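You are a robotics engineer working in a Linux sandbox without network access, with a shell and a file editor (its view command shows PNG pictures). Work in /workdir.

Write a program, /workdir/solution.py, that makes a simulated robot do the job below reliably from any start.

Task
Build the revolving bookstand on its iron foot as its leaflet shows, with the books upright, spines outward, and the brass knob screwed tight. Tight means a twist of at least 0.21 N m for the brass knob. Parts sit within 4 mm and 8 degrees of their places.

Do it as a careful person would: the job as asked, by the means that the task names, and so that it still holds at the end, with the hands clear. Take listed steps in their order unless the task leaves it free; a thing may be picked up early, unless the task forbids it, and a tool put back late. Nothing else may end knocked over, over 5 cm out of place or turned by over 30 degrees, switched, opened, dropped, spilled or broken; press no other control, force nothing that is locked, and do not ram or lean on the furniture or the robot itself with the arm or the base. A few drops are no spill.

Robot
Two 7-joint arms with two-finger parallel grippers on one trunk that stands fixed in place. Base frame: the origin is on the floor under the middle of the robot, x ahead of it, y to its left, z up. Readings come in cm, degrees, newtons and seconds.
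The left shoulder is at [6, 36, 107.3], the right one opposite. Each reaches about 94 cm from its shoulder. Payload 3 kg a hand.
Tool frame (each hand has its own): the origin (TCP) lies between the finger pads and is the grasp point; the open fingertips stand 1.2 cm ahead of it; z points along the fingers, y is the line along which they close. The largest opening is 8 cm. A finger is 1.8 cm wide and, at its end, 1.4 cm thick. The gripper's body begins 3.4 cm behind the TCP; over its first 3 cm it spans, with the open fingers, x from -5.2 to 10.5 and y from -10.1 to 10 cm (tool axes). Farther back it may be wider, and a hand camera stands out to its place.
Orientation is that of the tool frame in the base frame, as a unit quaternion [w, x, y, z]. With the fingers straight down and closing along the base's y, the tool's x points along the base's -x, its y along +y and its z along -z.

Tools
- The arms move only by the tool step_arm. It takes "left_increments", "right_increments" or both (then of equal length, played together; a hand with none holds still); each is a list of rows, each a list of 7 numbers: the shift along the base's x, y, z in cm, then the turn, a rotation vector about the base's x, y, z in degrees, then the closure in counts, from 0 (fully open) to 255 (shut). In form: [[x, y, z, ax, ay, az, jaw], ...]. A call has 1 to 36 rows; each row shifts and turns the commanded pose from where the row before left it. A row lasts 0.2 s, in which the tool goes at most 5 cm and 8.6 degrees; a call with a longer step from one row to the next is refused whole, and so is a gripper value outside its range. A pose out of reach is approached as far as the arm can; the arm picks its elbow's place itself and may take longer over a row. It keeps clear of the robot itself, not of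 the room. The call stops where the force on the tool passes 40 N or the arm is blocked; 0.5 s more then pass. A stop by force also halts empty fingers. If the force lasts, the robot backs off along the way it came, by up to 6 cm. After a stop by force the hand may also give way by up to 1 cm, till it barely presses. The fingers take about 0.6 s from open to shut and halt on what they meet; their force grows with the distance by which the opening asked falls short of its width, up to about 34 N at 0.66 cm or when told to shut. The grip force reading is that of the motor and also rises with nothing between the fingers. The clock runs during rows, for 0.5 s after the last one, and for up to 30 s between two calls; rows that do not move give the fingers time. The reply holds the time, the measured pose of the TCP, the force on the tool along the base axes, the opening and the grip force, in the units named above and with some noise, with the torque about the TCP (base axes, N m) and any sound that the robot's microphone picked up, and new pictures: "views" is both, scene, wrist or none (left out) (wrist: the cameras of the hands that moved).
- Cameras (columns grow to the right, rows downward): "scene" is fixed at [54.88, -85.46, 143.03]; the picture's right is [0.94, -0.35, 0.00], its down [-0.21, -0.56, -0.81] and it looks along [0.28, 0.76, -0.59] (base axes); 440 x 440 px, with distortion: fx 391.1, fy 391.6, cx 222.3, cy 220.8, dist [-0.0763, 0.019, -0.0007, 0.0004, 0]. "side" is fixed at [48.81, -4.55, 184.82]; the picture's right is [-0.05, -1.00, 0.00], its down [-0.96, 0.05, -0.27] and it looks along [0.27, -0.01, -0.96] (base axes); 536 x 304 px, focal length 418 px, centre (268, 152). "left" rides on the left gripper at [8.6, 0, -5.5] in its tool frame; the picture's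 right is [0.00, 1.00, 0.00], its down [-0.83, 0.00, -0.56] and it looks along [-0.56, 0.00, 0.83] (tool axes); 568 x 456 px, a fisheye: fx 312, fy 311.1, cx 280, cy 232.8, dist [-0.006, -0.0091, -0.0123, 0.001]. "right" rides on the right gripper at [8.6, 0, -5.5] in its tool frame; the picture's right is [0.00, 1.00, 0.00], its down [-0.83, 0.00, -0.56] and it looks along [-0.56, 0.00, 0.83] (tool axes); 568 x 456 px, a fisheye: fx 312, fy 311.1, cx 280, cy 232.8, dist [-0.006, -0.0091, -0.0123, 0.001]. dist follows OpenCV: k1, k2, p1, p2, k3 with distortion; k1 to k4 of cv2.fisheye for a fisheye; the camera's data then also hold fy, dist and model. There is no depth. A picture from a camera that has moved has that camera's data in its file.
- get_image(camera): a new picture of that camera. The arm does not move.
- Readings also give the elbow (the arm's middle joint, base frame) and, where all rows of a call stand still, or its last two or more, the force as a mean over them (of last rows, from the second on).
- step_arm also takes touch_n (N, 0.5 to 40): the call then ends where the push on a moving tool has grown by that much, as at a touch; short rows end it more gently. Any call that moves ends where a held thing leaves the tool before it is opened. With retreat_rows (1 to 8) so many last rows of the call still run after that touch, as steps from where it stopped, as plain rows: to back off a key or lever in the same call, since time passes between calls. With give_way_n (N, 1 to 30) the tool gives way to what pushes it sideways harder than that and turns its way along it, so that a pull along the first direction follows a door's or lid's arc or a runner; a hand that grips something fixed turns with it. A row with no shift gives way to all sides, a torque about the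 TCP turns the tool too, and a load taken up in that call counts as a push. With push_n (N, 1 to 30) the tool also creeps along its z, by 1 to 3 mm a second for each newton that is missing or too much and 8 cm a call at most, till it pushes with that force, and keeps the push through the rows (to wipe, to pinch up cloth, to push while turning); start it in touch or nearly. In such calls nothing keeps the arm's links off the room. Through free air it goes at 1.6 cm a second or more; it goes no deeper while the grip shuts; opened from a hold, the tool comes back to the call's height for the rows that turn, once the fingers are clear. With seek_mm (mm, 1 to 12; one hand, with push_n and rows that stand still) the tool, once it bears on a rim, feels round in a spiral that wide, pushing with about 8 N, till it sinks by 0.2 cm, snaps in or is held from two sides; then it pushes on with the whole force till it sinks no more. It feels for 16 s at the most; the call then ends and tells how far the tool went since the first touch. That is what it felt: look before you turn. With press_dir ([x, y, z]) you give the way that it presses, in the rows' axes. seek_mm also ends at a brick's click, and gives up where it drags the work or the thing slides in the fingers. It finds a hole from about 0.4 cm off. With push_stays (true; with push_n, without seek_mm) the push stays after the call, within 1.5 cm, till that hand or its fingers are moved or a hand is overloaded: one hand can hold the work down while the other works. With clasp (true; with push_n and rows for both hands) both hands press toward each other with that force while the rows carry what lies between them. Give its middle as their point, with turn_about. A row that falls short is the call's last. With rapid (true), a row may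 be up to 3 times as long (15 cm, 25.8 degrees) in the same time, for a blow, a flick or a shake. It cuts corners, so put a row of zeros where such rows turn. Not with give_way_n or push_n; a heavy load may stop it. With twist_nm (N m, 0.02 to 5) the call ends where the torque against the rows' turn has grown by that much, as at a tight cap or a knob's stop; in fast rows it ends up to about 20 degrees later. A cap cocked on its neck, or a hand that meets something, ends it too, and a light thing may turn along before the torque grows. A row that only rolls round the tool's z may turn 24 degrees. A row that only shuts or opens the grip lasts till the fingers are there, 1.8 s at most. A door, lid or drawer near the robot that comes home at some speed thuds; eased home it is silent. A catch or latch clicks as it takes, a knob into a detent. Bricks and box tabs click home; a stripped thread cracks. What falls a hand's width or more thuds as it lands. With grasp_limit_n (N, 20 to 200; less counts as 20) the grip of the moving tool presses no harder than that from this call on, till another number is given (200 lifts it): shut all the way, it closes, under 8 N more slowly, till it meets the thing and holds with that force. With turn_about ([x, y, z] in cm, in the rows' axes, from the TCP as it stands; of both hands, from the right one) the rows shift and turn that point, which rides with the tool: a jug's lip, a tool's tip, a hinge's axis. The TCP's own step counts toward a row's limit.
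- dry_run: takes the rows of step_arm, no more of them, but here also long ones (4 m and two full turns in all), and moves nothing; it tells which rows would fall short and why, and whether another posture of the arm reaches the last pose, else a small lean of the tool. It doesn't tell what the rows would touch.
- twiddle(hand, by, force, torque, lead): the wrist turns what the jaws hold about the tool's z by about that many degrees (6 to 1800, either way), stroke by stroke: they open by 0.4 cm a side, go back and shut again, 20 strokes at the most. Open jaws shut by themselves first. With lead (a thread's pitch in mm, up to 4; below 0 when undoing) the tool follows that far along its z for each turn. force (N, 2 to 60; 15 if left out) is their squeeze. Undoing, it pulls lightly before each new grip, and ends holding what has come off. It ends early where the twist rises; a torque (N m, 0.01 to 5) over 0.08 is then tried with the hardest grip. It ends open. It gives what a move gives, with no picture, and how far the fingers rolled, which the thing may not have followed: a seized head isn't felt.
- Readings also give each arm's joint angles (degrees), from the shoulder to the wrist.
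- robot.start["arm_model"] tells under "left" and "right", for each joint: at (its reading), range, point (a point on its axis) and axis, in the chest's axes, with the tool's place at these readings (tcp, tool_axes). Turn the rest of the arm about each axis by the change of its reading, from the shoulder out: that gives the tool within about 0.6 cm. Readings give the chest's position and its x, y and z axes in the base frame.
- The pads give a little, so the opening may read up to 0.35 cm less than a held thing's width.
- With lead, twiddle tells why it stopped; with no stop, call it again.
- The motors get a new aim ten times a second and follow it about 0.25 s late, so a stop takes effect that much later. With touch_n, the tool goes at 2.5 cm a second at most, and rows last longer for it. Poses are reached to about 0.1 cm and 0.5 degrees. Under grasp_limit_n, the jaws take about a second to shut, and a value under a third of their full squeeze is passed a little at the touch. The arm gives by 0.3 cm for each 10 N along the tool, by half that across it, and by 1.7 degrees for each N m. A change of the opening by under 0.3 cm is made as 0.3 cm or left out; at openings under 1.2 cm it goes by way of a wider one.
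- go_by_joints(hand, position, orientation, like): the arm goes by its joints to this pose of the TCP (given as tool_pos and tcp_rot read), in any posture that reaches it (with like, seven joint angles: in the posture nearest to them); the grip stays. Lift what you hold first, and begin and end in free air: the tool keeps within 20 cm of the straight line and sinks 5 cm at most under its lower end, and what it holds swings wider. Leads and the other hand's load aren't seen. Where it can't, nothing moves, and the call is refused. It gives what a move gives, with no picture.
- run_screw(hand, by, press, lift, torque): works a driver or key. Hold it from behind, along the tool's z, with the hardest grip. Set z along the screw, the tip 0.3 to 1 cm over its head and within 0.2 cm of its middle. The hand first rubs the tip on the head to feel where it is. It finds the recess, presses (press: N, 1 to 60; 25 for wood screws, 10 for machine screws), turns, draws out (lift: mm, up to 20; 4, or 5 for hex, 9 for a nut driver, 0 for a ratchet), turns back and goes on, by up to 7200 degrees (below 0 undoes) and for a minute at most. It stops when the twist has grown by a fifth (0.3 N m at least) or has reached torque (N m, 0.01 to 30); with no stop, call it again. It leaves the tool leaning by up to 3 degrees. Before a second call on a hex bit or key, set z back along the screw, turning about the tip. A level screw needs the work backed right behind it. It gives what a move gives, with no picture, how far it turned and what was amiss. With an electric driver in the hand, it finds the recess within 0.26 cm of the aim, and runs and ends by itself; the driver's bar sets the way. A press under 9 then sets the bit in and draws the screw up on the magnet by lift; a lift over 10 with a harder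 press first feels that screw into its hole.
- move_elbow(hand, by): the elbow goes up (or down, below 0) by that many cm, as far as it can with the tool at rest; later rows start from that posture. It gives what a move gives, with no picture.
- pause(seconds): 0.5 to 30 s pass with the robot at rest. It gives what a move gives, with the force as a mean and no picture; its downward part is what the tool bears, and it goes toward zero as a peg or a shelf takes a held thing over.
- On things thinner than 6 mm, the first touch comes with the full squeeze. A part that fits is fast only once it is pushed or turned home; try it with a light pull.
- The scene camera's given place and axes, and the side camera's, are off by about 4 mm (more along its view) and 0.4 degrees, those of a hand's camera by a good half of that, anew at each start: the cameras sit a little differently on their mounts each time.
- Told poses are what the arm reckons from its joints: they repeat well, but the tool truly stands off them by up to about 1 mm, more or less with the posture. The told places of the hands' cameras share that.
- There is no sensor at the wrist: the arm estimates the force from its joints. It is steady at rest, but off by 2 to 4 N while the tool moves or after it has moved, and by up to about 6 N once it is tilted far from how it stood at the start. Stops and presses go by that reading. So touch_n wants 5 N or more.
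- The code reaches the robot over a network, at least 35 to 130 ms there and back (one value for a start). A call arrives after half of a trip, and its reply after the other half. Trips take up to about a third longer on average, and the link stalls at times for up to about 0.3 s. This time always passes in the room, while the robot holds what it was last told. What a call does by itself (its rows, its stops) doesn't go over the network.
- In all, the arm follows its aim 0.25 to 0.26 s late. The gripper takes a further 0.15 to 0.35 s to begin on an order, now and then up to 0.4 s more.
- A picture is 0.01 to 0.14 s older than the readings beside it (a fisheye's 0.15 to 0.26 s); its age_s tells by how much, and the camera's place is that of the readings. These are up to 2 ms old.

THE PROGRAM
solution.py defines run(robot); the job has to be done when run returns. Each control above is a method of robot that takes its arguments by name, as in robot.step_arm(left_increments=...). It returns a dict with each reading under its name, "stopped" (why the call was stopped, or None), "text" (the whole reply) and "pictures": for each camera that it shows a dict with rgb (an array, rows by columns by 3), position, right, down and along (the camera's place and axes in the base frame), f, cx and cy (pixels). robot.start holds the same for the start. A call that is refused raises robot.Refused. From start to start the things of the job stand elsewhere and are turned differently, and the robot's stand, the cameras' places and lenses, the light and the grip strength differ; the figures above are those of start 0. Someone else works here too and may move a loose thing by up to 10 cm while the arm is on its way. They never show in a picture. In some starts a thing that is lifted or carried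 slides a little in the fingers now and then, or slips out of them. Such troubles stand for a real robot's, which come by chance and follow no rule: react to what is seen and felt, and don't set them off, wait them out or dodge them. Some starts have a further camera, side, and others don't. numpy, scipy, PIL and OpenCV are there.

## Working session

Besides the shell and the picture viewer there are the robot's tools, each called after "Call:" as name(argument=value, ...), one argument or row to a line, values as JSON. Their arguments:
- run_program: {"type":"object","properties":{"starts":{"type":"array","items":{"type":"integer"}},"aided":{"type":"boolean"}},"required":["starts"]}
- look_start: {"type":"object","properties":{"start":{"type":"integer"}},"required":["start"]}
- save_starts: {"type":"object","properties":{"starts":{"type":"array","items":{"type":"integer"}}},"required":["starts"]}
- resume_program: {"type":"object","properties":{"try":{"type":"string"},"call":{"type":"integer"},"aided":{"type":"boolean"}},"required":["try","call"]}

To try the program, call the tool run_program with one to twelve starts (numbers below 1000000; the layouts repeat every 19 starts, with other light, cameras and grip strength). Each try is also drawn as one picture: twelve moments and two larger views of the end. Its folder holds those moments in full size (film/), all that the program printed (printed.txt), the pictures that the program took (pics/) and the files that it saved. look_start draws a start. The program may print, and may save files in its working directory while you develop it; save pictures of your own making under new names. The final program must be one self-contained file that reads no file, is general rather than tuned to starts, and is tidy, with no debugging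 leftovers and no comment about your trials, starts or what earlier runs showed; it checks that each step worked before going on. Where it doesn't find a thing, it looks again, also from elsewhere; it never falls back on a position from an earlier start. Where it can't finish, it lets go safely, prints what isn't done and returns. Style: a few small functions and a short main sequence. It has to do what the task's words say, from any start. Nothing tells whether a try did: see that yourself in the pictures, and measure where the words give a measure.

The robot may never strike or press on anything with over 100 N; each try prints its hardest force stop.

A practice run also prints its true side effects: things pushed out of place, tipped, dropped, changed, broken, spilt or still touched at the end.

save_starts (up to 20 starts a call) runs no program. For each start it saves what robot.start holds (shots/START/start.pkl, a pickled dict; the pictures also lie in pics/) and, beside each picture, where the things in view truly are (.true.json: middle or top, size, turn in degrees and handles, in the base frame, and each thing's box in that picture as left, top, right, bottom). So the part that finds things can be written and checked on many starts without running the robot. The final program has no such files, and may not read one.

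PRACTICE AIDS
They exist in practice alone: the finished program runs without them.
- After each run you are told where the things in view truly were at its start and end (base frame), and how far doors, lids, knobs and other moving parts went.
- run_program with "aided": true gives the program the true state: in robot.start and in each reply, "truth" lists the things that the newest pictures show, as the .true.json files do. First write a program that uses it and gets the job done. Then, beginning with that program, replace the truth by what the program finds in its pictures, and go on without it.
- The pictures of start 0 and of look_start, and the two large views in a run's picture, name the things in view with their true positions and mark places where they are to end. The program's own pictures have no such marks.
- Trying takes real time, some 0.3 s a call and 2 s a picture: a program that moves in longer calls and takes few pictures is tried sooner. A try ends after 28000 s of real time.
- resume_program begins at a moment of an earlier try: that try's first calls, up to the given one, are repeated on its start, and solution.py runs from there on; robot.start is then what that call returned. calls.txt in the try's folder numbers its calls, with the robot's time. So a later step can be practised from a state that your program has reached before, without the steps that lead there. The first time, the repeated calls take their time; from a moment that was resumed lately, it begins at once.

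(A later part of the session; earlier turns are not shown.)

```bash
cd /workdir && cat src/g_plan.py
```

```text
# ---------------------------------------------------------------- planning

# A way to hold a part: the point between the pads, whether they close along its x rather than its y,
# its width there, the hand's leans relative to it, and what speaks against it. The fingers may also come
# down at a slant to the part, which then swings about the pivot as they shut.
Hold = collections.namedtuple("Hold", "point crosswise width leans cost slants pivot", defaults=((0,), 0))
SLIGHT, ANY, ASLANT = range(-30, 31, 15), range(-180, 180, 15), (0, -28, 28, -55, 55)
HOLDS = {
    "foot": [Hold((0, 0, 3.7), False, 1.2, SLIGHT, 0)],
    "shelf": [Hold((0, 0, 11.55), False, 1.76, SLIGHT, 0), Hold((0, 0, 8.5), False, 3, ANY, 3)],
    "top": [Hold((0, 0, 2.4), False, 4, SLIGHT, 0)],
    "knob": [Hold((0, 0, 1.35), False, 3, [0], 0), Hold((0, 0, 1.1), False, 3, ANY, 1)],
    "divider": [Hold((0, 0, 9.4), False, 0.8, SLIGHT, 0, (0, -6.5, 6.5))]
    + [Hold((x, 0, z), not x, 0.8 if x else 5.6, ANY, 1) for x in (0, 2.2) for z in (4.75, 8.6)],
    "post": [Hold((0, 0, z), False, 1.2, ANY, (9 - z) / 4, ASLANT, z) for z in (9, 6.9, 4.8, 1.5)],
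    "book": [Hold((2.45, 0, 7), False, 3, [0], 0), Hold((0, 0, 6.4), False, 3, SLIGHT, 0.5)]
    + [Hold((x, 0, z), not x, 3 if x else 5.5, ANY, 1) for x in (-1.7, 0, 1.7) for z in (1.1, 3.8, 6.5)],
}
GAP, TIPS, BACKED = 1.3, 0.6, shift(z=-3.5)
Grasps = collections.namedtuple("Grasps", "poses widths approaches spreads costs final")
Goal = collections.namedtuple("Goal", "poses entry relief costs place barred", defaults=(0, None, ()))
Plan = collections.namedtuple("Plan", "cost part arm grasp width approach spread pose goal")
Drag = collections.namedtuple("Drag", "part arm touch poses")


@functools.cache
def hand_cloud(opening):
    boxes = hand_boxes(opening)
    return np.float32(np.vstack([box_points(*box, spacing) for box, spacing in zip(boxes, [0.9, 1, 0.9, 2] + [0.6] * 6)]))


@functools.cache
def grasps_of(kind):
    """The hand's poses in the part's frame. Only those of the first hold serve to put it in its place."""
    shape, found = SHAPES[kind], []
    for hold in HOLDS[kind]:
        for yaw, lean, slant in itertools.product((0, 180)[:1 + (kind == "book" or hold.point[0] > 0)], hold.leans, hold.slants):
            grasp = hand_pose(*hold.point, yaw + 90 * hold.crosswise, lean)
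            approach = shift(z=hold.pivot) @ turn(x=slant) @ shift(z=-hold.pivot) @ grasp
            spread = round(hold.width + 2 * abs(approach[1, 3]) + abs(slant) / 14, 1)
            if not inside(carry_points(inverse(grasp), shape.sparse), hand_boxes(hold.width + GAP)[:4], 0.3).any():
                found.append((grasp, hold.width, approach, spread, hold.cost + spread - hold.width, hold is HOLDS[kind][0]))
    return Grasps(*map(np.array, zip(*found)))


@functools.lru_cache(100)
def heights_of(shape, pose):
    """The height of the bench with this one shape on it."""
    points = carry_points(np.reshape(pose, (4, 4)), shape.cloud)
    heights = np.float32(np.where(GRID[..., 0] > TABLE_BACK, BASKET, TABLE))
    np.maximum.at(heights, cells_of(points), np.float32(points[:, 2]))
    return heights


class Relief:
    """The height of the bench and of all that is on it, widened by a margin."""

    def __init__(self, parts, margin):
        heights = np.max([heights_of(part.shape, tuple(part.pose.flat)) for part in [*parts, Part("table", np.eye(4))]], 0)
        size = 2 * round(margin / CELL) + 1
        self.heights = cv2.dilate(heights, cv2.getStructuringElement(cv2.MORPH_ELLIPSE, (size, size)))
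        self.blunt = ndimage.maximum_filter(heights, 29)

    def clearance(self, poses, cloud):
        gaps = [np.zeros(0)]
        for first in range(0, len(poses), 100):
            points = carry_points(np.float32(poses[first:first + 100]), cloud)
            gaps.append((points[..., 2] - self.heights[cells_of(points)]).min(1))
        return np.concatenate(gaps)

    def under_wrist(self, arm, hands):
        points = arm.wrist_points(hands)
        return (points[..., 2] - self.blunt[cells_of(points)]).min(-1)


def raised(hands, width, relief):
    """The hands lifted till they clear the relief, and by how much."""
    lifts = np.maximum(0.13 - relief.clearance(hands, hand_cloud(width + GAP)), 0)
    return hands + lifts[:, None, None] * (shift(z=1) - np.eye(4)), lifts


def rate(arms, goal, grasps, wanted):
    """For each arm, pose of the goal and wanted grasp, how awkward that is (inf: impossible)."""
    hands = goal.poses[:, None] @ grasps.poses
    lean, skew = 180 - tilt_of(hands), np.abs(hands[..., 2, 1])
    costs = grasps.costs + lean / 15 + 8 * skew
    fine = (lean < 62) & (skew < np.where(np.isclose(grasps.approaches[:, 2, 1], 0), 0.55, 0.15)) & wanted
    if goal.place:
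        fine &= grasps.final
    if goal.entry[:2].any():
        outward = unit(hands[..., :2, 0]) @ unit(goal.entry[:2])
        fine, costs = fine & (outward > 0.3), costs + 3 * (1 - outward)
    reached = np.array([fine & (arm not in goal.barred) for arm in arms])
    for arm, these in zip(arms, reached):
        for before, after in ((np.eye(4), np.eye(4)), (np.eye(4), BACKED), (shift(*goal.entry), np.eye(4))):
            these[these] = arm.reaches(before @ hands[these] @ after)
        these[these] = goal.relief.under_wrist(arm, hands[these]) > 0
    for width in set(grasps.widths):
        these = reached.any(0) & (grasps.widths == width)
        clear, lifts = raised(hands[these], width, goal.relief)
        reserve = 0.05 if goal.place else 1.22 * np.abs(clear[:, 2, 2]) + 0.9 * np.abs(clear[:, 2, 0]) - 0.2
        costs[these] += np.where(lifts <= reserve, 1.5 * lifts, np.inf)
        if goal.entry[:2].any():
            costs[these] += np.where(goal.relief.clearance(shift(*goal.entry) @ hands[these], hand_cloud(width)) > 0.5, 0, np.inf)
    return np.where(reached, [costs + np.maximum(-arm.sign * hands[..., 1, 3], 0) / 15 for arm in arms], np.inf)


def options(arms, kind, goal, grasps, wanted=True):
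    """Rates the goal's poses and those that make no difference. Returns the best costs and which of the latter they are for."""
    poses = goal.poses[:, None] @ symmetries(kind)
    costs = rate(arms, goal._replace(poses=poses.reshape(-1, 4, 4)), grasps, wanted).reshape(len(arms), *poses.shape[:2], len(grasps.poses))
    return costs.min(2) + np.reshape(goal.costs, (-1, 1)), costs.argmin(2)


def ways_to_take(arms, kind, poses, relief):
    grasps = grasps_of(kind)
    return options(arms, kind, Goal(poses, UP, relief), grasps._replace(poses=grasps.approaches, widths=grasps.spreads))


def plan_move(arms, part, relief, goals, stations, luck):
    """The first hop of the cheapest way to bring the part to one of the goals, if need be by
    putting it down at stations and taking it anew. luck varies the choice."""
    grasps = grasps_of(part.kind)
    taking, first_variants = ways_to_take(arms, part.kind, part.pose[None], relief)
    wanted = np.isfinite(taking).any((0, 1))
    targets = [(goal, pose) for goal in goals + stations for pose in goal.poses]
    count = sum(len(goal.poses) for goal in goals)
    if not wanted.any() or not count:
        return None
    wanted |= bool(stations) & (grasps.spreads == grasps.widths)
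    leaving, variants = map(np.hstack, zip(*(options(arms, part.kind, goal, grasps, wanted) for goal in goals + stations)))
    costs = leaving.copy()
    costs[:, count:] = np.inf
    for _ in range(3):
        onward = (leaving[:, count:] + costs.min(1, keepdims=True)).min((0, 2), keepdims=True)
        costs[:, count:] = leaving[:, count:] + onward + 10
    costs += taking + luck(taking.shape) + luck((len(targets), 1))
    if not np.isfinite(costs).any():
        return None
    arm, target, grasp = np.unravel_index(costs.argmin(), costs.shape)
    (goal, pose), turns = targets[target], symmetries(part.kind)
    part.pose = part.pose @ turns[first_variants[arm, 0, grasp]]
    return Plan(costs.min(), part, arms[arm], *(column[grasp] for column in grasps[:4]), pose @ turns[variants[arm, target, grasp]], goal)


def touches(part, relief):
    """Poses of the shut hand with its tips on top of the part and all else clear; the most central and upright first."""
    own, middle = Relief([part], CELL), part.middle()
    spots = carry_points(part.pose, np.maximum(np.abs(part.shape.inner) - (0.8, 0.8, 0), 0) * np.sign(part.shape.inner))[:, :2]
    spots = spots[np.unique(np.round((spots - middle[:2]) / 1.3), axis=0, return_index=True)[1]]
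    hands = np.array([hand_pose(0, 0, 0, yaw, lean) for yaw in range(0, 360, 15) for lean in (0, -25, 25, -45, 45)])
    hands[:, :3, 3] = -1.22 * hands[:, :3, 2] + 0.9 * np.sign(hands[:, 2:3, 0].round(2)) * hands[:, :3, 0]
    hands = np.vstack([shift(*spot, own.heights[cells_of(spot)]) @ hands for spot in spots])
    hands = hands[relief.clearance(hands, hand_cloud(TIPS)) > 0.3]
    hands = hands[own.clearance(hands, hand_cloud(TIPS)) > -0.25]
    return hands[np.argsort(length(hands[:, :2, 3] - middle[:2]) - tilt_of(hands) / 20)]


def plan_drag(arms, part, relief, floor, luck):
    """A way to slide the part, under the fingertips, to where it is easier to take. It has to keep clear of the floor's relief."""
    ways = [sign * unit(part.pose[:2, 2]) for sign in (1, -1)] if part.kind == "post" else ROUND[::2]
    moves = [(way * span, yaw) for way in ways for span in (3, 6, 9, 13) for yaw in ((0, -45, 45) if part.shape.period else (0,))]
    centred, shares = shift(*-part.middle()) @ part.pose, np.linspace(0, 1, 11)
    paths = np.array([[shift(*part.middle()) @ shift(*share * move) @ turn(z=share ** 2 * yaw) @ centred for share in shares] for move, yaw in moves])
    gaps = floor.clearance(paths.reshape(-1, 4, 4), part.shape.sparse).reshape(len(paths), -1)
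    ends = np.r_[part.pose[None], paths[:, -1]]
    middles = (ends @ shift(z=part.shape.height / 2))[:, :3, 3]
    free = np.r_[True, (gaps[:, 1:].min(1) > min(gaps[0, 0], 0) - 0.1) & (gaps[:, 4:].min(1) > -0.2) & (middles[1:, 0] > min(61, middles[0, 0]))]
    room = CELL * ndimage.distance_transform_edt(relief.heights < MAT + 4)[cells_of(middles)]
    worth = np.where(free, 0.2 * np.minimum(room, 11) - 0.3 * np.maximum(middles[:, 0] - 78, 0) - 0.06 * length(middles - middles[0]), -np.inf)
    costs = ways_to_take(arms, part.kind, ends[free], relief)[0]
    worth[free] += np.log1p(200 * np.exp(-costs / 2).sum((0, 2))) * (relief.clearance(ends[free], part.shape.sparse) > -0.2)
    worth, hands = worth[1:] - worth[0] + 0.2 * luck(len(paths)), touches(part, relief)
    for path in paths[np.argsort(-worth)[:np.sum(worth > 0.2)]]:
        for arm in sorted(arms, key=lambda arm: -arm.sign * middles[0, 1]):
            fine = inverse(part.pose) @ hands
            for pose in path[::-1]:
                fine = fine[arm.reaches(pose @ fine, 1.5) & (relief.under_wrist(arm, pose @ fine) > 0)]
                fine = fine[relief.clearance(pose @ fine, hand_cloud(TIPS)) > 0.3]
            if len(fine):
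                return Drag(part, arm, fine[min(int(luck(1)[0]), len(fine) - 1)], inverse(part.pose) @ path)
    return None


def heights_over(arm, poses, cloud, relief):
    """A path's heights: one hump that clears the relief, with ramps to either side."""
    gaps = np.minimum(relief.clearance(poses, cloud), relief.under_wrist(arm, poses))
    needs = ndimage.maximum_filter1d(poses[:, 2, 3] - gaps + 1, 5, mode="nearest")
    needs[[0, -1]] = np.maximum(needs, poses[:, 2, 3])[[0, -1]]
    hump = np.minimum(np.maximum.accumulate(needs), np.maximum.accumulate(needs[::-1])[::-1])
    return (hump - 2 * np.abs(np.subtract(*np.indices((len(hump),) * 2)))).max(1)


def plan_route(arm, end, relief):
    """Poses that take the hand and its load from above where they are to above end. A load goes
    round things rather than over them, and stays away from the table's edge."""
    start, cloud = arm.aim, hand_cloud(round(arm.opening, 1))
    straight = arm.between(start, end, 1)
    middle, routes = straight[(len(straight) - 1) // 2], []
    vias = [(-8, 0), (-8, 8 * arm.sign)]
    if arm.load:
        cloud = np.float32(np.r_[cloud, carry_points(arm.hold, arm.load.shape.sparse)])
        vias = [(start - end)[:2, 3] * share + (x, y) for share in (-0.3, 0, 0.3) for x in range(-12, 13, 4) for y in (-8, 0, 8)]
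    for path in [[start, end]] + [[start, shift(*via) @ middle, end] for via in vias]:
        poses = np.vstack([start[None]] + [arm.between(one, other, 1.2) for one, other in zip(path, path[1:])])
        heights = heights_over(arm, poses, cloud, relief)
        poses[:, 2, 3] = heights if arm.load else np.maximum(heights + 0.7, poses[:, 2, 3])
        cost = 0.1 * len(poses) + 0.5 * len(path) + 30 * (~arm.reaches(poses, 0.2)).any()
        if arm.load:
            cost += 0.5 * (heights.max() + heights.mean()) + 0.5 * max(62 - poses[:, 0, 3].min(), 0)
        routes.append((cost, poses))
    poses = min(routes, key=lambda route: route[0])[1]
    return poses[0], np.r_[poses[2:-1:2 if arm.load else 3], poses[-1:]]
```

```bash
cd /workdir && cat src/h_bench.py src/i_hands.py
```

```text
# ---------------------------------------------------------------- the leaflet

# A part's place on the shelf (the shelf's own: on the foot), where it comes in from, and how deep it sinks.
Place = collections.namedtuple("Place", "kind colour pose entry depth")
STEPS = [[Place("shelf", None, shift(z=2), (0, 0, 3.9), 3.1)],
         [Place("divider", None, bay @ shift(4.475, 1.095, 0.4), (1.2, 0, 1.8), 1.0) for bay in QUARTERS],
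         [Place("post", None, bay @ shift(6.6, -6.6, 0.5), (0.9, -0.9, 1.7), 0.9) for bay in QUARTERS],
         *[[Place("book", colour, QUARTERS[COLOURS.index(colour)] @ shift(4.45, side, 1.4), (5, 0, 0.7), 0)]
           for colour in ("blue", "red", "green", "yellow") for side in (-1.03, -4.24)],
         [Place("top", None, shift(z=10), (0, 0, 4.2), 2.0)],
         [Place("knob", None, shift(z=12.17), (0, 0, 2.2), 1.25)]]
PLACES = [place for step in STEPS for place in step]
BOOK_PLACES = [place for place in PLACES if place.kind == "book"]
STICKING_OUT = shift(x=2)

VIEWPOINTS = {"left": [(62, 24, 0), (67, 6, 0), (73, 8, -90), (77, -3, -180), (80, 20, -180), (71, 26, -100)],
              "right": [(64, -37, 0), (69, -19, 0), (75, -17, 90), (75, -15, 180), (82, -33, 180), (69, -39, 100)]}


# ---------------------------------------------------------------- the bench

class Bench:
    """What the robot knows of the parts, and how it learns more."""

    def __init__(self, robot):
        self.robot, self.arms = robot, [Arm(robot, side) for side in ("left", "right")]
        self.parts, self.ghosts, self.earliest, self.surveyed, self.tight = [], [], [], False, False
        self.setbacks, self.random = 0, np.random.default_rng(1)

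    def all(self, *kinds):
        return [part for part in self.parts if part.kind in kinds]

    def one(self, kind):
        if not self.all(kind):
            raise Trouble(f"can't find the {kind}")
        return self.all(kind)[0]

    def luck(self, size):
        """Noise for the planner, so that it doesn't repeat what has just failed."""
        return self.random.uniform(0, np.clip(1.5 * (self.setbacks - 0.7), 0, 12), size)

    # ------------------------------------------------------------ the stand

    def base(self, place):
        return self.one("foot" if place.kind == "shelf" else "shelf")

    def occupant(self, place):
        if not self.all("foot" if place.kind == "shelf" else "shelf"):
            return None
        pose, parts = self.base(place).pose @ place.pose, self.all(place.kind)
        if place.kind == "shelf":
            return next((part for part in parts if (np.abs(part.pose - pose)[:3, 3] < (2, 2, 0.5)).all()), None)
        if place.kind == "knob" and not self.tight:
            return None
        return next((part for part in parts if part.colour == place.colour and part.is_at(pose, 0.38, 7)), None)

    def sticking_out(self, place):
        """The book that stands part way in this place, if any."""
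        pose = self.one("shelf").pose @ place.pose
        return next((book for book in self.all("book") for out in np.arange(0.3, 3.1, 0.2)
                     if book.colour == place.colour and book.is_at(pose @ shift(out), 0.45, 10)), None)

    def placed(self):
        return [part for part in map(self.occupant, PLACES) if part]

    def riders(self):
        """The parts that rest on the shelf, and the foot under it."""
        if not self.occupant(PLACES[0]):
            return []
        back = inverse(self.one("shelf").pose)
        stand = np.array([[(0, 0, 9), (8, 8, 7.5)], [(0, 0, 0.5), (2, 2, 1)]])
        held = [arm.load for arm in self.arms]
        return [part for part in self.parts if part.kind != "shelf" and part not in held
                and inside(carry_points(back, part.middle()[None]), stand)]

    @contextlib.contextmanager
    def moving_shelf(self):
        """What rests on the shelf goes along with what is done to its pose meanwhile."""
        shelf, riders = self.one("shelf"), self.riders()
        before = shelf.pose
        try:
            yield shelf
        finally:
            for part in riders:
                part.pose = shelf.pose @ inverse(before) @ part.pose

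    def follow_shelf(self, views, spread=()):
        """Fit the stand anew, also from a little aside and as turned by these angles."""
        with self.moving_shelf() as shelf:
            refit(shelf, [shelf.pose @ turn(z=angle) for angle in (0, *spread)], views, self.parts)
            if shelf.support < 0.6:
                refit(shelf, [shift(*0.25 * offset) @ shelf.pose for offset in SPIRAL[:8]], views, self.parts, bias=0.06)
        return shelf.support

    def name_bays(self):
        """Of the shelf's four like poses, take the one that has the most books in their bays, or the easiest."""
        shelf = self.one("shelf")
        poses = shelf.pose @ QUARTERS
        worth = -0.1 * detours(self, poses)
        for index, shelf.pose in enumerate(poses):
            worth[index] += sum(bool(self.occupant(place) or self.sticking_out(place)) for place in BOOK_PLACES)
        shelf.pose = poses[worth.argmax()]

    # ------------------------------------------------------------ moving about

    def relief(self, without=(), margin=0.25, reserved=()):
        return Relief([part for part in [*self.parts, *reserved] if part not in without], margin)

    def park(self, arm):
        home = hand_pose(48, 48 * arm.sign, 105)
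        if length(arm.aim[:3, 3] - home[:3, 3]) > 2:
            arm.go(*plan_route(arm, home, self.relief(margin=1)))
        if arm.wound_up:
            arm.unwind()

    def travel(self, arm, end, alone=True):
        """Bring the hand to end, gently where it comes down among the parts."""
        for other in self.arms:
            if (arm.wound_up and not arm.load) if other is arm else alone:
                self.park(other)
        rise, across = plan_route(arm, end, self.relief([arm.load], 0.75))
        near = shift(z=min(across[-1, 2, 3] - end[2, 3], 3)) @ end
        arm.go(rise, across, near, stride=2.6 if arm.load else 3.8)
        if near[2, 3] > end[2, 3] + 0.05:
            arm.go(end, touch_n=10)

    # ------------------------------------------------------------ looking

    def tour(self, scatter):
        """Pictures of the whole bench, from viewpoints that are scattered by so much."""
        views = []
        for arm in self.arms:
            self.park(arm)
        for arm in self.arms:
            arm.jaw = 0
            for viewpoint in VIEWPOINTS[arm.side]:
                x, y, yaw = viewpoint + scatter * self.random.uniform((-6, -7, -20), (1, 7, 20))
                pose = hand_pose(x, y, 100, yaw, -15)
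                if arm.reaches(pose):
                    arm.go(pose)
                    views.append(arm.view())
            self.park(arm)
        return views

    def close_ups(self, part):
        """Pictures of a part from several sides, by the arm that is best placed for them."""
        hands = np.array([hand_pose(*part.middle() + 9 * UP, yaw, lean) for lean in (0, 20) for yaw in range(-180, 180, 30)])
        hands = shift(z=1.5) @ raised(hands, 8, self.relief(margin=1.5))[0]
        arm = max(self.arms, key=lambda arm: arm.reaches(hands, 2).sum() + arm.sign * hands[0, 1, 3] / 100)
        within = arm.reaches(hands, 2)
        within[12:] &= within[:12].sum() < 3
        hands, views = sorted(hands[within], key=lambda hand: arm.coordinates(hand)[5]), []
        for hand in hands[::len(hands) // 3 or 1]:
            self.travel(arm, hand)
            views.append(arm.view())
        return views

    def survey(self):
        """Look over the bench till all the parts are found, and closely at those that are in doubt."""
        views, examined = self.tour(0), []
        for rounds_left in range(4, -1, -1):
            complete, placed = self.recognise(views), self.placed()
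            doubtful = [part for part in self.parts if part.kind not in FIXTURES and part not in placed
                        and (part.support < (LIKELY if part.kind == "post" else SURE) or tilt_of(part.pose) > 6 or part in self.riders() and part.kind != "foot")
                        and all(length(part.middle() - spot) > 2 for spot in examined)]
            if not rounds_left or (complete and not doubtful):
                break
            examined += [part.middle() for part in doubtful]
            views += [view for part in doubtful for view in self.close_ups(part)] or self.tour(1)
        if not self.earliest and len(self.parts) == sum(COUNTS.values()):
            self.earliest = views
            for view in views:
                view.explain(self.parts, 7)
        self.surveyed = True
        for arm in self.arms:
            arm.heard = False

    def recognise(self, views):
        for view in views:
            view.explain([])
        if not self.all("shelf"):
            self.parts += [part for part in calibrate(views) if not any(map(part.overlaps, self.parts))]
        elif self.occupant(PLACES[0]):
            self.follow_shelf(views, range(-42, 45, 6))
        search = Search(views, self.ghosts, self.earliest)
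        if self.occupant(PLACES[0]):
            hidden_by_top = bool(self.occupant(PLACES[-2]))
            search.found = [self.one("foot")] + [part for part in self.placed() if part.kind != "knob" and (
                hidden_by_top or part.kind == "shelf" or still_seated(part, views, self.parts))]
        search.consider([part for part in self.parts if part not in search.found], self.parts, LIKELY)
        self.parts = search.found
        for kind in filter(search.missing, ("divider rack", "post rack")):
            search.seek_rack(kind)
        search.seek(standing, ("shelf", "top", "foot", "mat", "table"), LIKELY)
        search.consider([part for part in self.expected() if search.missing(part.kind)], self.parts, LIKELY)
        for stances in (standing, lying, leaning):
            search.seek(stances, COUNTS)
        search.make_do()
        for book in self.all("book"):
            read_book(book, views, self.parts)
        if self.all("book") and self.all("shelf"):
            name_colours(self.all("book"))
            self.name_bays()
        return not any(map(search.missing, COUNTS))

    def expected(self):
        """Parts as they would stand in the racks and on the stand."""
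        parts = [part for rack in self.all("divider rack", "post rack") for part in rack_parts(rack)]
        for place in PLACES:
            if self.all("foot") and self.all("shelf"):
                parts += [Part(place.kind, self.base(place).pose @ place.pose @ shift(z=lift))
                          for lift in (0, place.depth) if place.depth or not lift]
        return [part for part in parts if not any(map(part.overlaps, self.parts))]

    def check(self, arm, part, place):
        """Look whether a part that was just put in its place sits there."""
        view, part.pose = arm.view(), self.base(place).pose @ place.pose
        self.follow_shelf([view])
        if not still_seated(part, [view], self.parts):
            raise Trouble(f"the {part} doesn't seem to sit in its place")

    def confirm(self, arm, part):
        """Look at a part from where the hand is, and correct its pose."""
        view = arm.view()
        if part in self.riders():
            self.follow_shelf([view])
        before = part.pose
        with self.moving_shelf() if part.kind == "shelf" else contextlib.nullcontext():
            refit(part, [shift(*0.17 * offset) @ before for offset in SPIRAL], [view], self.parts)
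        if part.support < POSSIBLE and part.seen > 6:
            self.ghosts.append(Part(part.kind, before))
            raise Trouble(f"the {part} isn't where it was expected")
        return view


# ---------------------------------------------------------------- handling

IN_HAND = (0.1, 0.03, 0.003, 0.3, 1, 0.5)
SLID = (0.5, 0.03, 0.5, 0.3, 8, 0.5)
ROCKING = (0.1, 0.1, 0.1, 3, 3, 2)

# A shelf that is pushed askew has to be let back at this stride: if it drops, it throws the posts out.
EASY = 0.1

# A book's front corner goes past its neighbour's spine first, and then keeps close to it to miss the post.
WAY_IN = [(4.8, -0.4, 13), (3, -0.4, 13), (3, 0.05, 13), (2.9, 0.2, 0), (2.3, 0.2, 0), (1.2, 0, 0), (0, 0, 0)]


def pick(bench, plan):
    """Take hold of the part, after a last look. Tells whether it was still as the plan had it."""
    arm, part, before, colour = plan.arm, plan.part, plan.part.pose, plan.part.colour
    relief = bench.relief([part])
    arm.grip(plan.spread + GAP)
    bench.travel(arm, raised(part.pose @ plan.approach[None], plan.spread, relief)[0][0] @ BACKED)
    view = bench.confirm(arm, part)
    if part.kind == "book":
        read_book(part, [view], bench.parts)
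        name_colours(bench.all("book"))
    if part.colour != colour or not part.is_at(before, 1, 10):
        return False
    hand = raised(part.pose @ plan.approach[None], plan.spread, relief)[0][0]
    arm.move(hand @ BACKED, hand, touch_n=8)
    if length(arm.pose[:3, 3] - hand[:3, 3]) > 0.45:
        raise Trouble(f"the fingers met something on their way to the {part}")
    arm.grip(0)
    if not -0.5 < arm.opening - plan.width < 0.3:
        bench.ghosts.append(Part(part.kind, part.pose))
        raise Trouble(f"the fingers missed the {part}")
    part.pose = part.pose @ plan.approach @ inverse(plan.grasp)
    arm.load, arm.hold, arm.source = part, inverse(arm.pose) @ part.pose, arm.pose
    return True


def drag(bench, plan):
    """Press the fingertips lightly on a part that is hemmed in, and slide it out."""
    arm, part, before = plan.arm, plan.part, plan.part.pose
    arm.grip(TIPS)
    bench.travel(arm, part.pose @ plan.touch @ BACKED)
    bench.confirm(arm, part)
    if part.is_at(before, 0.7, 7):
        hands = part.pose @ plan.poses @ plan.touch
        arm.go(hands[0] @ BACKED, shift(z=0.4) @ hands[0], touch_n=8)
        arm.move(shift(z=-0.3) @ hands[0], stride=EASY, touch_n=6)
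        hands = shift(z=min(arm.pose[2, 3] - hands[0, 2, 3] - 0.08, 0.2)) @ hands
        arm.move(hands[0], stride=EASY)
        arm.go(hands, stride=0.4, pace=3, touch_n=12)
        arm.go(shift(z=0.8) @ arm.aim, shift(z=0.8) @ arm.aim @ BACKED, stride=0.8)
        part.pose = part.pose @ plan.poses[-1]
        bench.confirm(arm, part)


def look_at_load(bench, arm):
    """Find out how the load sits in the fingers."""
    view, part = arm.view(), arm.load
    before = part.pose
    refit(part, [before], [view], bench.parts, IN_HAND, arm.pose)
    if part.support < 0.65:
        slid = part.twin()
        refit(slid, [arm.pose @ shift(z=down) @ turn(y=swing) @ arm.hold for down in (0, 0.4, 0.8) for swing in (0, -5, 5)],
              [view], [other for other in bench.parts if other is not part], SLID, arm.pose)
        if slid.support > part.support + 0.1:
            part.pose = slid.pose
    arm.hold = inverse(arm.pose) @ part.pose
    return view


def carry(bench, arm, pose):
    """Lift the load clear, and take it to the pose."""
    arm.go(nudged(arm.aim, np.r_[1.7 * (arm.load.pose[:3, 2] if tilt_of(arm.load.pose) < 15 else UP), 0, 0, 0]), stride=1)
    look_at_load(bench, arm)
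    bench.travel(arm, pose @ inverse(arm.hold))


def release(arm, gap=GAP):
    """Open the fingers a little and back off."""
    width, arm.load = arm.opening, None
    arm.grip(width + gap)
    arm.go(arm.aim @ BACKED, stride=1.5)


def set_down(bench, arm, pose):
    """Lower the load, which hangs just above the pose, till it rests, and let go."""
    part = arm.load
    look_at_load(bench, arm)
    hand = pose @ inverse(arm.hold)
    arm.move(shift(z=0.8) @ hand, touch_n=8)
    arm.move(shift(z=-0.1) @ hand, stride=0.3, touch_n=8)
    release(arm)
    part.pose = pose
    bench.confirm(arm, part)


def steer(arm, pose):
    """Bring the load's lower end to the pose, as closely as the sticking joints allow."""
    arm.aim = arm.pose
    arm.move(pose @ inverse(arm.hold), touch_n=8)
    for _ in range(3):
        error = (pose - arm.load.pose)[:2, 3]
        if length(error) > 0.03 and not arm.stopped:
            arm.move(shift(*0.6 * error) @ arm.aim)


def sight(bench, arm, base):
    """Look at the load and at what it goes on in one picture, so that the camera's errors cancel."""
    view = look_at_load(bench, arm)
    if base.kind == "shelf" and bench.follow_shelf([view]) < SURE and base.seen > 25:
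        if bench.follow_shelf([view], range(-12, 13, 3)) < LIKELY:
            raise Trouble("the stand isn't where it was")


def height_over(bench, arm, base, seat):
    """How far the load stands above its seat. The shelf rocks if the load bears on it."""
    rocked, view = Part(base.kind, base.pose), arm.view()
    if arm.load.kind in ("divider", "post"):
        fit([rocked], [view], [part for part in bench.parts if part is not base], ROCKING)
    return (inverse(rocked.pose @ seat) @ arm.load.pose)[2, 3], view


def insert(bench, arm, place, seat):
    """Lower the load into its seat, which is given in the frame of the part below. After a miss,
    look again and try a little to the side. A load that twice meets the rim at the same wrong height
    is nearer to the camera than was thought, or farther."""
    part, base = arm.load, bench.base(place)
    sight(bench, arm, base)
    arm.go(base.pose @ seat @ shift(z=place.entry[2] - 0.4) @ inverse(arm.hold), touch_n=8)
    heights = []
    for offset in np.repeat(SPIRAL[:5], 2, 0) * (0.1 if part.kind in ("shelf", "knob") else 0.04):
        sight(bench, arm, base)
        if part.kind == "top":
            arm.move(base.pose @ seat @ shift(z=place.depth + 0.5) @ inverse(arm.hold), touch_n=6)
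        steer(arm, shift(*offset) @ base.pose @ seat @ shift(z=place.depth + 0.15))
        home = shift(z=-place.depth - 0.05) @ arm.aim
        for stride in (0.2, EASY):
            arm.move(home, stride=stride, touch_n=6)
            height, view = height_over(bench, arm, base, seat)
            if height < 0.3 or (part.kind == "knob" and height < place.depth - 0.2):
                return
            if height > place.depth - 0.25:
                break
        heights.append(height)
        if len(heights) > 1 and abs(height - heights[-2]) < 0.1 < abs(height - place.depth) - 0.1:
            ray = part.pose[:3, 3] - view.eye
            part.pose = shift(*ray / ray[2] * np.clip(place.depth - height, -0.5, 0.5)) @ part.pose
            arm.hold = inverse(arm.pose) @ part.pose
        arm.move(shift(z=(base.pose @ seat)[2, 3] + place.depth + 0.5 - part.pose[2, 3]) @ arm.aim, stride=EASY)
    raise Trouble(f"the {part} doesn't go into its place")


def slide_in(bench, arm, place, seat):
    """Slide the held book into its bay as far as there is room for the fingers."""
    shelf, corner = bench.one("shelf"), shift(-2.73, 1.48)
    way = seat @ np.array([corner @ shift(x, y, place.entry[2]) @ turn(z=yaw) for x, y, yaw in WAY_IN]) @ inverse(corner)
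    for _ in range(3):
        sight(bench, arm, shelf)
        steer(arm, shelf.pose @ way[0])
        hands = shelf.pose @ way @ inverse(arm.hold)
        if arm.move(hands[1:], stride=0.3, pace=2.5, touch_n=8):
            return arm.move(shift(z=0.12 - place.entry[2]) @ hands[-1], stride=EASY)
        arm.move(hands[0], stride=EASY, pace=1)
    raise Trouble(f"the {arm.load} doesn't go into its bay")


def push_home(bench, book, place):
    """Push a book that sticks out of its bay in by the spine, with the fingers shut."""
    shelf = bench.one("shelf")
    out = (inverse(shelf.pose @ place.pose) @ book.pose)[0, 3]
    for lean in (15, 10, 5):
        tip = hand_pose(3.68 + lean / 60, 0, 5.5, 180, lean)
        hands = shelf.pose @ place.pose @ np.array([shift(x) @ tip for x in (0, out + 0.9)])
        arms = [arm for arm in bench.arms if arm.reaches(hands, 0.5).all()]
        if arms:
            break
    else:
        raise Trouble(f"the {book} is out of reach")
    arm = min(arms, key=lambda arm: length(arm.aim[:3, 3] - hands[0, :3, 3]))
    arm.grip(TIPS)
    bench.travel(arm, shelf.pose @ place.pose @ shift(out + 0.9) @ tip)
    arm.move(shelf.pose @ place.pose @ tip, stride=0.25, touch_n=12)
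    arm.move(nudged(arm.aim, np.r_[0.6 * (shelf.pose @ place.pose)[:3, 0], 0, 0, 0]), stride=EASY)
    arm.go(*(shelf.pose @ place.pose @ shift(out + 0.9, 0, lift) @ tip for lift in (0, 4)), stride=1.5)
    bench.check(arm, book, place)


def steady_stand(bench, arm):
    """Put a fingertip against the top plate's edge, near a corner, so that the stand can't turn with the knob."""
    hands = bench.one("top").pose @ QUARTERS @ shift(-7.7, -6, 0.6) @ turn(z=20) @ hand_pose(-1.5, -4.5, 0, 0, 45)
    hand = hands[np.argmin(arm.sign * hands[:, 1, 2])]
    arm.grip(8)
    bench.travel(arm, hand @ shift(z=-10), alone=False)
    arm.go(hand @ shift(z=-1.5), touch_n=7)
    arm.move(hand, stride=0.2, touch_n=7)


def screw_on(bench, arm, place):
    """Start the held knob on its thread, unless it is on it already, and run it down till it is tight."""
    knob, shelf, helper = arm.load, bench.one("shelf"), next(other for other in bench.arms if other is not arm)
    if not knob.is_at(shelf.pose @ place.pose, 0.6, 8):
        hands = shelf.pose @ place.pose @ shift(*place.entry) @ spins(15) @ inverse(arm.hold)
        wound = max(hands, key=lambda hand: arm.coordinates(hand)[5] + 999 * arm.reaches(hand))
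        carry(bench, arm, wound @ arm.hold)
        insert(bench, arm, place, place.pose @ turn(z=yaw_of(inverse(shelf.pose) @ knob.pose)))
        arm.move([arm.aim @ turn(z=angle) for angle in (100, 200, 290)], push_n=4, twist_nm=0.3)
    arm.load = None
    steady_stand(bench, helper)
    for _ in range(4):
        arm.read(bench.robot.twiddle(hand=arm.side, by=1080, lead=1.25, torque=0.28))
        bench.tight = "rose to the torque" in (arm.stopped or "")
        if bench.tight:
            break
    arm.aim, knob.pose = arm.pose, shelf.pose @ place.pose
    release(arm)
    helper.go(helper.aim @ shift(z=-10), stride=1)
    bench.surveyed = False
```

```bash
cd /workdir && cat src/j_job.py; cat dev/rec.py dev/_a.py dev/rall.sh dev/recs.py
```

```text
# ---------------------------------------------------------------- the job

def room_for(site, places=()):
    """Stand-ins for the finished stand, its shelf at the site, and for the way into these books' places."""
    return [Part("stand", site), *(Part("mouth", site @ place.pose @ shift(6.9, 0.2)) for place in places)]


def in_the_way(part, sites, places=()):
    """At which sites the part would be in the way of the stand, or of the books that go to these places."""
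    points = carry_points(inverse(sites) @ part.pose, part.shape.sparse)
    if part.kind == "shelf":
        return (length(points[..., :2]) < 6.7).any(-1)
    blocks = (np.abs(points[..., :2]) < 8.4).all(-1)
    for mouth in room_for(np.eye(4), places)[1:]:
        blocks |= inside(carry_points(inverse(mouth.pose), points), mouth.shape.cores)
    return blocks.any(-1)


def serves(arm, sites, place, reserve=0.7):
    """At which sites the arm can slide a book into this place and push it home."""
    hands = np.array([hand_pose(9.6, 0.7, 7.3, 193), hand_pose(9.6, 0, 11, 180), hand_pose(6.8, 0, 5.5, 180, 5)])
    return arm.reaches(sites[:, None] @ place.pose @ hands, reserve).all(1)


def detours(bench, sites):
    """For each site, how many books would have to be put down on their way to the stand."""
    count = np.zeros(len(sites))
    for book in bench.all("book"):
        index = [place.colour for place in BOOK_PLACES].index(book.colour)
        direct = np.any([arm.reaches(hand_pose(*book.middle() + 3.5 * UP), 3) & serves(arm, sites, BOOK_PLACES[index])
                         for arm in bench.arms], 0)
        count += ~direct + 0.7 * in_the_way(book, sites, BOOK_PLACES[:index])
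    return count


def choose_site(bench):
    """Where the shelf is to be: with every bay in an arm's reach, and the least to be moved for it."""
    foot, mat = bench.one("foot"), bench.one("mat")
    spots = [foot.pose[:2, 3], *itertools.product(np.arange(66, 70, 0.5), range(-3, 4))]
    sites = np.vstack([shift(*spot, MAT + 2) @ spins(3) for spot in spots])
    reserves = 0.9 + 0.5 * (sites[:, :2, 3] != spots[0]).any(1, keepdims=True)
    sites = sites[np.all([np.any([serves(arm, sites, place, reserves) for arm in bench.arms], 0) for place in BOOK_PLACES], 0)]
    moved = length(sites[:, :2, 3] - spots[0])
    costs = 12 * (moved > 0) + 0.2 * moved + 2 * np.maximum(68 - sites[:, 0, 3], 0)
    costs += 100 * ((np.abs(sites[:, 1, 3]) > 4) | (sites[:, 0, 3] < mat.pose[0, 3] - 10))
    costs += 6 * detours(bench, sites)
    for part in bench.all("knob", "top", "shelf", "divider rack", "post rack"):
        costs += {"knob": 5, "top": 15, "shelf": 30}.get(part.kind, 100) * in_the_way(part, sites, BOOK_PLACES)
    return sites[costs.argmin()]


def free_spots(bench, part, reserved, foci):
    """Places on the mat with room round them, away from the table's edge: a few near each focus."""
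    others = bench.relief([part], 0.25, reserved).heights
    free = (np.abs(others - MAT) < 0.2) & (GRID[..., 0] > 57.5)
    room, spots = np.minimum(CELL * ndimage.distance_transform_edt(free), 6), []
    for focus in 4 * foci:
        if room.max() > 3:
            spots.append(GRID[np.unravel_index(np.where(room > 3, room - 0.2 * length(GRID - focus), -np.inf).argmax(), CELLS)])
            room[length(GRID - spots[-1]) < 4] = 0
    return spots


def stations(bench, part, site, places=(), kept_free=(), upright_only=False):
    """Goals on free spots of the mat, clear of the way to these places: one for each way the part can rest there."""
    shape, relief, roomy = part.shape, bench.relief([part], 0.75, room_for(site)), bench.relief([part], 1)
    sides = [] if part.kind == "post" else [np.eye(4)]
    if part.kind == "post" or (not upright_only and tilt_of(part.pose) > 20):
        sides += {"book": [turn(x=90), turn(x=-90), turn(y=90), turn(y=-90)], "divider": [turn(x=90)],
                  "post": [turn(x=90)], "knob": [turn(x=90)]}.get(part.kind, [])
    bound_for = site @ QUARTERS[COLOURS.index(part.colour)] @ shift(14) if part.colour else part.pose
    foci = [bound_for[:2, 3], (60, 0), part.pose[:2, 3]]
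    stances = np.array([shape.resting(yaw @ side @ shift(z=-shape.height / 2)) for side in sides for yaw in spins(30)])
    poses = np.vstack([stances[:0]] + [shift(*spot) @ stances for spot in free_spots(bench, part, [*room_for(site, places), *kept_free], foci)])
    poses = poses[roomy.clearance(poses, shape.sparse) > -0.15]
    poses = poses[[not in_the_way(Part(part.kind, pose), site, places) for pose in poses]]
    return [Goal(poses, 1.2 * UP, relief, 0.15 * length(poses[:, :2, 3] - foci[0]))]


def seats(bench, places, part):
    """Goals for bringing the part to one of the places, the farthest first."""
    base, relief, goals = bench.base(places[0]), bench.relief([part]), []
    for place in places:
        pose, barred = base.pose @ place.pose, []
        if place.kind == "book":
            pose, barred = pose @ STICKING_OUT, [arm for arm in bench.arms if not serves(arm, base.pose[None], place, 0.4)]
        goals.append(Goal(pose[None], np.round(pose[:3, :3] @ place.entry, 1), relief,
                          -0.4 * length((pose - part.pose)[:2, 3]), place, barred))
    return goals


def covered(bench, part):
    """Whether the shelf hangs over some of the part."""
    if part.kind == "shelf" or not bench.occupant(PLACES[0]):
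        return False
    points = carry_points(inverse(bench.one("shelf").pose) @ part.pose, part.shape.sparse)
    return inside(points, np.array([[(0, 0, -2.2), (7.4, 7.4, 2)]])).any()


def best_plan(bench, parts, find_goals, site=None):
    """The best plan for any of the parts. With the stand's site given, it goes by way of stations if it must."""
    for indirect in (False, True)[:1 + (site is not None)]:
        plans = [plan_move(bench.arms, part, bench.relief([part]), find_goals(part), stations(bench, part, site) if indirect else [], bench.luck)
                 for part in parts if not covered(bench, part)]
        if any(plans):
            return min(filter(None, plans), key=lambda plan: plan.cost)
    return None


def follow(bench, plan):
    """Take the part to a station or to its place."""
    arm, goal, place = plan.arm, plan.goal, plan.goal.place
    if not place:
        if pick(bench, plan):
            carry(bench, arm, shift(*goal.entry) @ plan.pose)
            set_down(bench, arm, plan.pose)
        return
    base = bench.base(place)
    seat = inverse(base.pose) @ plan.pose
    if place.kind in ("shelf", "top"):
        bench.travel(arm, shift(z=6) @ plan.pose @ plan.grasp)
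        bench.confirm(arm, base)
    if not pick(bench, plan):
        return
    if place.kind == "knob":
        return screw_on(bench, arm, place)
    carry(bench, arm, shift(*goal.entry) @ base.pose @ seat)
    (slide_in if place.kind == "book" else insert)(bench, arm, place, seat)
    release(arm, GAP / 2 if place.kind == "book" else GAP)
    if place.kind in ("divider", "post"):
        return bench.check(arm, plan.part, place)
    plan.part.pose = base.pose @ seat
    bench.confirm(arm, plan.part)


def put_aside(bench, parts, site, kept_free=()):
    """Move one of the parts to a free spot. Tells whether that could be done."""
    places = [place for place in BOOK_PLACES if not bench.occupant(place)]
    for part in parts:
        plan = best_plan(bench, [part], lambda part: stations(bench, part, site, places, kept_free, upright_only=True), site)
        if plan:
            follow(bench, plan)
            return True
    return False


def set_free(bench, part, loose, site):
    """Drag a part that can't be taken into the open, or else take a book away from it. Tells whether either could be done."""
    overhead = [other for other in bench.parts if other.cloud()[:, 2].min() > part.cloud()[:, 2].max()]
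    plan = plan_drag(bench.arms, part, bench.relief([part]), bench.relief([part, *overhead], 0), bench.luck)
    if plan:
        drag(bench, plan)
        return True
    gaps = {book: length(book.middle() - part.middle()) for book in loose if book.kind == "book" and book is not part}
    near = sorted((book for book in gaps if gaps[book] < 14), key=gaps.get)
    return put_aside(bench, near, site, [Part("clearing", shift(*part.middle()))])


def shut_in(bench, parts, site):
    """Those of the parts that the finished stand would keep the hands from."""
    relief = bench.relief([part for part in bench.parts if part.kind not in FIXTURES], 0.25, room_for(site))
    return [part for part in parts if part.kind != "shelf" and length(part.middle() - site[:3, 3]) < 24
            and np.isinf(ways_to_take(bench.arms, part.kind, part.pose[None], relief)[0]).all()]


def advance(bench, places):
    """Do the next thing that brings a part to one of these places."""
    kind, colour, foot = places[0].kind, places[0].colour, bench.one("foot")
    if kind == "book" and bench.sticking_out(places[0]):
        return push_home(bench, bench.sticking_out(places[0]), places[0])
    site = choose_site(bench) if kind == "shelf" else bench.one("shelf").pose
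    placed = bench.placed()
    for place in filter(bench.occupant, PLACES[1:-2]):
        bench.occupant(place).pose = bench.base(place).pose @ place.pose
    loose = [part for part in bench.parts if part.kind not in (*FIXTURES, "foot") and part not in placed]
    parts = [part for part in loose if (part.kind, part.colour) == (kind, colour)]
    if not parts:
        raise Trouble(f"can't find a {colour or 'loose'} {kind}")
    strays = [part for part in loose if in_the_way(part, site, places * (kind == "book"))] + shut_in(bench, loose, site)
    if put_aside(bench, [part for part in strays if part not in parts], site):
        return
    if kind == "shelf" and length((site - foot.pose)[:2, 3]) > 0:
        plan = best_plan(bench, [foot], lambda _: [Goal(shift(z=-2) @ site[None], 1.2 * UP, bench.relief([foot]))])
    else:
        foot.pose = shift(z=-2) @ site
        plan = best_plan(bench, [part for part in parts if part in strays] or parts, functools.partial(seats, bench, places), site)
    if plan:
        return follow(bench, plan)
    bench.setbacks += 0.5
    if not any(set_free(bench, part, loose, site) for part in dict.fromkeys(strays + parts)):
        raise Trouble(f"no way to take the {parts[0]} to its place")


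def let_go(bench):
    """Put back what a hand still holds, and draw both hands clear."""
    for arm in bench.arms:
        try:
            if arm.load:
                arm.move(shift(z=0.5) @ arm.aim, stride=EASY)
                carry(bench, arm, shift(z=1.8) @ arm.source @ arm.hold)
                arm.move(shift(z=1.1) @ arm.source, arm.source, stride=0.4, touch_n=7)
        except Trouble:
            if arm.load:
                arm.move(shift(z=MAT - arm.load.cloud()[:, 2].min()) @ arm.aim, touch_n=7)
        arm.load = None
        if arm.jaw == 255 and arm.opening > 0.3:
            arm.grip(arm.opening + GAP)
        if arm.aim[2, 3] < 98:
            arm.move(arm.aim @ shift(z=-0.6), stride=EASY)
            arm.move(arm.aim @ BACKED, stride=1.5)
            arm.move(shift(z=100 - arm.aim[2, 3]) @ arm.aim)


def open_places(bench):
    """The empty places of the first step that isn't done."""
    for step in STEPS:
        places = [place for place in step if not bench.occupant(place)]
        if places:
            return places
    return []


def work(bench):
    """Do the next thing. Everything is looked over after a fall, and before the top plate hides it."""
    if not bench.surveyed or any(arm.heard for arm in bench.arms):
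        return bench.survey()
    count, bench.setbacks = len(bench.placed()), bench.setbacks + 0.2
    if count:
        bench.name_bays()
    advance(bench, open_places(bench))
    if len(bench.placed()) > count:
        bench.setbacks, bench.ghosts = 0, []
        bench.surveyed &= len(bench.placed()) != len(PLACES) - 2


def run(robot):
    bench = Bench(robot)
    for _ in range(300):
        if (bench.tight and bench.surveyed) or bench.setbacks > 12:
            break
        try:
            work(bench)
        except (Trouble, robot.Refused) as trouble:
            print(trouble)
            if isinstance(trouble, Slip):
                bench.parts.remove(trouble.part)
            let_go(bench)
            bench.surveyed, bench.setbacks = False, bench.setbacks + 1
    for arm in bench.arms:
        with contextlib.suppress(Trouble):
            bench.park(arm)
    undone = [f"{place.colour or ''} {place.kind}".strip() for place in PLACES if not bench.occupant(place)]
    print("Not in place: " + ", ".join(undone) if undone else "Done.")
"""python3 rec.py [-v] tag (all|half0|half1|fails:tag|n:i ...) [kind=..] : recovery from sampled drops"""
import kin,phys,io
from kin import *
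from dv import picture,tile
IMS=[]
A=[a for a in sys.argv[1:] if a[0]!='-']; tag=A[0]; kinds=[a[5:] for a in A if a.startswith('kind=')]
D={(n,i):o for n in range(38,57) for i,o in enumerate(pickle.load(open(f'drops/{n}.pkl','rb')))}
if os.path.exists('drops/real.pkl'): D.update({(0,i):o for i,o in enumerate(pickle.load(open('drops/real.pkl','rb')))})
keys=list(D)
for a in A[1:]:
    if a.startswith('fails:'): F={k for f in glob.glob(f'drops/res_{a[6:]}*.pkl') for k,r in pickle.load(open(f,'rb')).items() if r['out']!='ok' or r['hits']}; keys=[k for k in keys if k in F]
    elif a.startswith('half'): keys=keys[int(a[4])::2]
named=[tuple(map(int,a.split(':'))) for a in A[1:] if a[0].isdigit()]
keys=[k for k in named or keys if not kinds or D[k]['parts'][D[k]['k']][0] in kinds]
def state(b,q):
    t=tilt_of(q.pose); z=q.cloud()[:,2].min()
    s='up' if t<4 else 'flat' if (abs(t-90)<4 and (q.shape.period==0 or np.abs(q.pose[2,:2]).max()>.997)) else 'lean'
    near=b.occupant(PLACES[0]) and np.abs(carry_points(inverse(b.one('shelf').pose),q.cloud())[:,:2]).max(1).min()<12
    return ('off' if z<73 else s+('-high' if z>MAT+1.5 else ''))+('-near' if near else '')
_check=KinRobot.check; _travel=Bench.travel; _kfollow=G['follow']; RES={}
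class Finished(Exception): pass
def travel(self,arm,end,alone=True):
    if self.robot.watch: return _travel(self,arm,end,alone)
    arm.aim=arm.pose=self.robot.pose[arm.side]=end
    if arm.load: arm.load.pose=end@arm.hold
def home(b):
    for a in b.arms: a.aim=a.pose=b.robot.pose[a.side]=hand_pose(48,48*a.sign,105)
def follow(b,plan):
    b.robot.watch=plan.part is b.fallen; home(b)
    try: _kfollow(b,plan)
    finally:
        if plan.part is b.fallen: LOG[-1]='*'+LOG[-1]
        elif plan.goal.place: LOG[-1]='.'
        b.robot.watch=False; home(b)
    if plan.part is b.fallen and plan.goal.place: raise Finished
_drag=G['drag']
def drag(b,plan):
    b.robot.watch=True; home(b); q=plan.part; before=q.middle(); b.robot.dragging=q; lean=state(b,q)[:4]
    LOG.append('%s%s:drag%.0f%s'%('*'*(q is b.fallen),q.kind[:3],length((plan.poses[-1]@shift(z=q.shape.height/2))[:3,3]-UP*q.shape.height/2),'(lean)'*(lean=='lean')))
    try: _drag(b,plan)
    finally: b.robot.dragging=None; b.robot.watch=False; home(b)
    if lean=='lean' or b.relief([q],0).clearance(q.pose[None],q.shape.sparse)>.1: q.pose=phys.settle(q,[p for p in b.parts if p is not q])
    MOVES.append((before,q.middle()))
G['drag']=drag
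G['follow']=follow; Bench.travel=travel
KinRobot.check=lambda s,side: s.watch and _check(s,side)
def survey(self):
    self.surveyed=True
    if buf.getvalue().count('\n')>0: raise SystemError(buf.getvalue()[:30])
Bench.survey=survey
for key in keys:
    o=D[key]; R=KinRobot(o['n']); R.watch=False; LOG.clear(); MOVES.clear(); t0=time.time(); S={}
    def init(self,robot):
        kin._init(self,robot); robot.bench=self; home(self)
        for kind,pose,colour,mis in o['parts']:
            p=Part(kind,pose); p.colour,p.misfits,p.support=colour,mis,.7; self.parts.append(p)
        self.fallen=self.parts[o['k']]; S['state']=state(self,self.fallen)
        if named: S['c']=self.fallen.twin(); IMS.append(picture(self,self.fallen,'%d:%d'%key+' (%.0f,%.0f,%.0f)'%tuple(self.fallen.middle()),o['held']))
        if 'off' in S['state']: raise SystemError('off')
        if self.fallen in self.placed() or S['state']=='up': raise Finished
    Bench.__init__=init; buf=io.StringIO()
    try:
        with contextlib.redirect_stdout(sys.stdout if VERB else buf): G['run'](R)
        out='ok' if 'Done.' in buf.getvalue() else 'FAIL '+buf.getvalue().split('\n')[0][:40]
    except Finished: out='ok'
    except SystemError as e: out='FAIL %s'%e
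    RES[key]=r=dict(kind=R.bench.fallen.kind,state=S['state'],out=out,log=' '.join(LOG).replace('. ','.'),hits=[(k[0].split('>')[0],*k[2:],v) for k,v in R.hits.items()],cpu=time.time()-t0)
    if named:
        print('%d:%d'%key,r['kind'],r['state'],r['out'][:20],r['log'],*r['hits'],'%.0fs'%r['cpu'])
        if '-e' in sys.argv: IMS[-1]=picture(R.bench,R.bench.fallen,'%d:%d end'%key+' (%.0f,%.0f,%.0f)'%tuple(R.bench.fallen.middle()),shift(*S['c'].middle()))
        cv2.imwrite('/workdir/v/a.png',tile(IMS,5))
    else: pickle.dump(RES,open(f'drops/res_{tag}.pkl','wb'))
import sys; sys.argv=['rec.py','x',sys.argv[1]]
exec(open('rec.py').read())
b=R.bench; q=b.fallen; g=grasps_of(q.kind)
def show(c): return [sorted({(float(g.poses[i][2,3]),int(round(np.degrees(np.arctan2(g.poses[i][0,2],-g.poses[i][2,2]))))) for i in np.nonzero(np.isfinite(ca).any(0))[0] if g.poses[i][2,3]>8}) for ca in c]
print('take',show(ways_to_take(b.arms,q.kind,q.pose[None],b.relief([q]))[0]))
for s in seats(b,open_places(b),q): print('seat',s.poses[0,:2,3],show(options(b.arms,q.kind,s,g)[0]))
for s in stations(b,q,b.one('shelf').pose): print('st',len(s.poses),show(options(b.arms,q.kind,s,g)[0]))
#!/bin/sh
# rall.sh tag [selectors]
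cd /workdir/dev; t=$1; shift; rm -f drops/res_$t?.pkl; export OMP_NUM_THREADS=1
(timeout ${T:-570} python3 rec.py ${t}0 "$@" half0 & timeout ${T:-570} python3 rec.py ${t}1 "$@" half1; wait) 2>&1 | tail -4; python3 recs.py $t -h | cut -c1-700
"""python3 recs.py tag [-l] : statistics"""
import sys,glob,pickle,collections
R={}
for f in glob.glob(f'/workdir/dev/drops/res_{sys.argv[1]}*.pkl'): R.update(pickle.load(open(f,'rb')))
C=collections.defaultdict(list)
for k,r in R.items(): C[r['kind'],r['state']].append((k,r))
print(len(R),'fails',sum(r['out']!='ok' for r in R.values()),'hits',sum(bool(r['hits']) for r in R.values()),'cpu %.0f'%sum(r['cpu'] for r in R.values()))
for c,L in sorted(C.items()):
    F=['%d:%d'%k for k,r in sorted(L) if r['out']!='ok']; H=['%d:%d'%k for k,r in sorted(L) if r['hits']]
    if F or H or '-a' in sys.argv: print(*c,len(L),'hops %.1f'%(sum(r['log'].count('*') for k,r in L)/len(L)),'F',len(F),*F[:6],'H',len(H),*H[:4])
if '-h' in sys.argv: print(collections.Counter(h[:-1] for r in R.values() for h in r['hits']).most_common(25))
```

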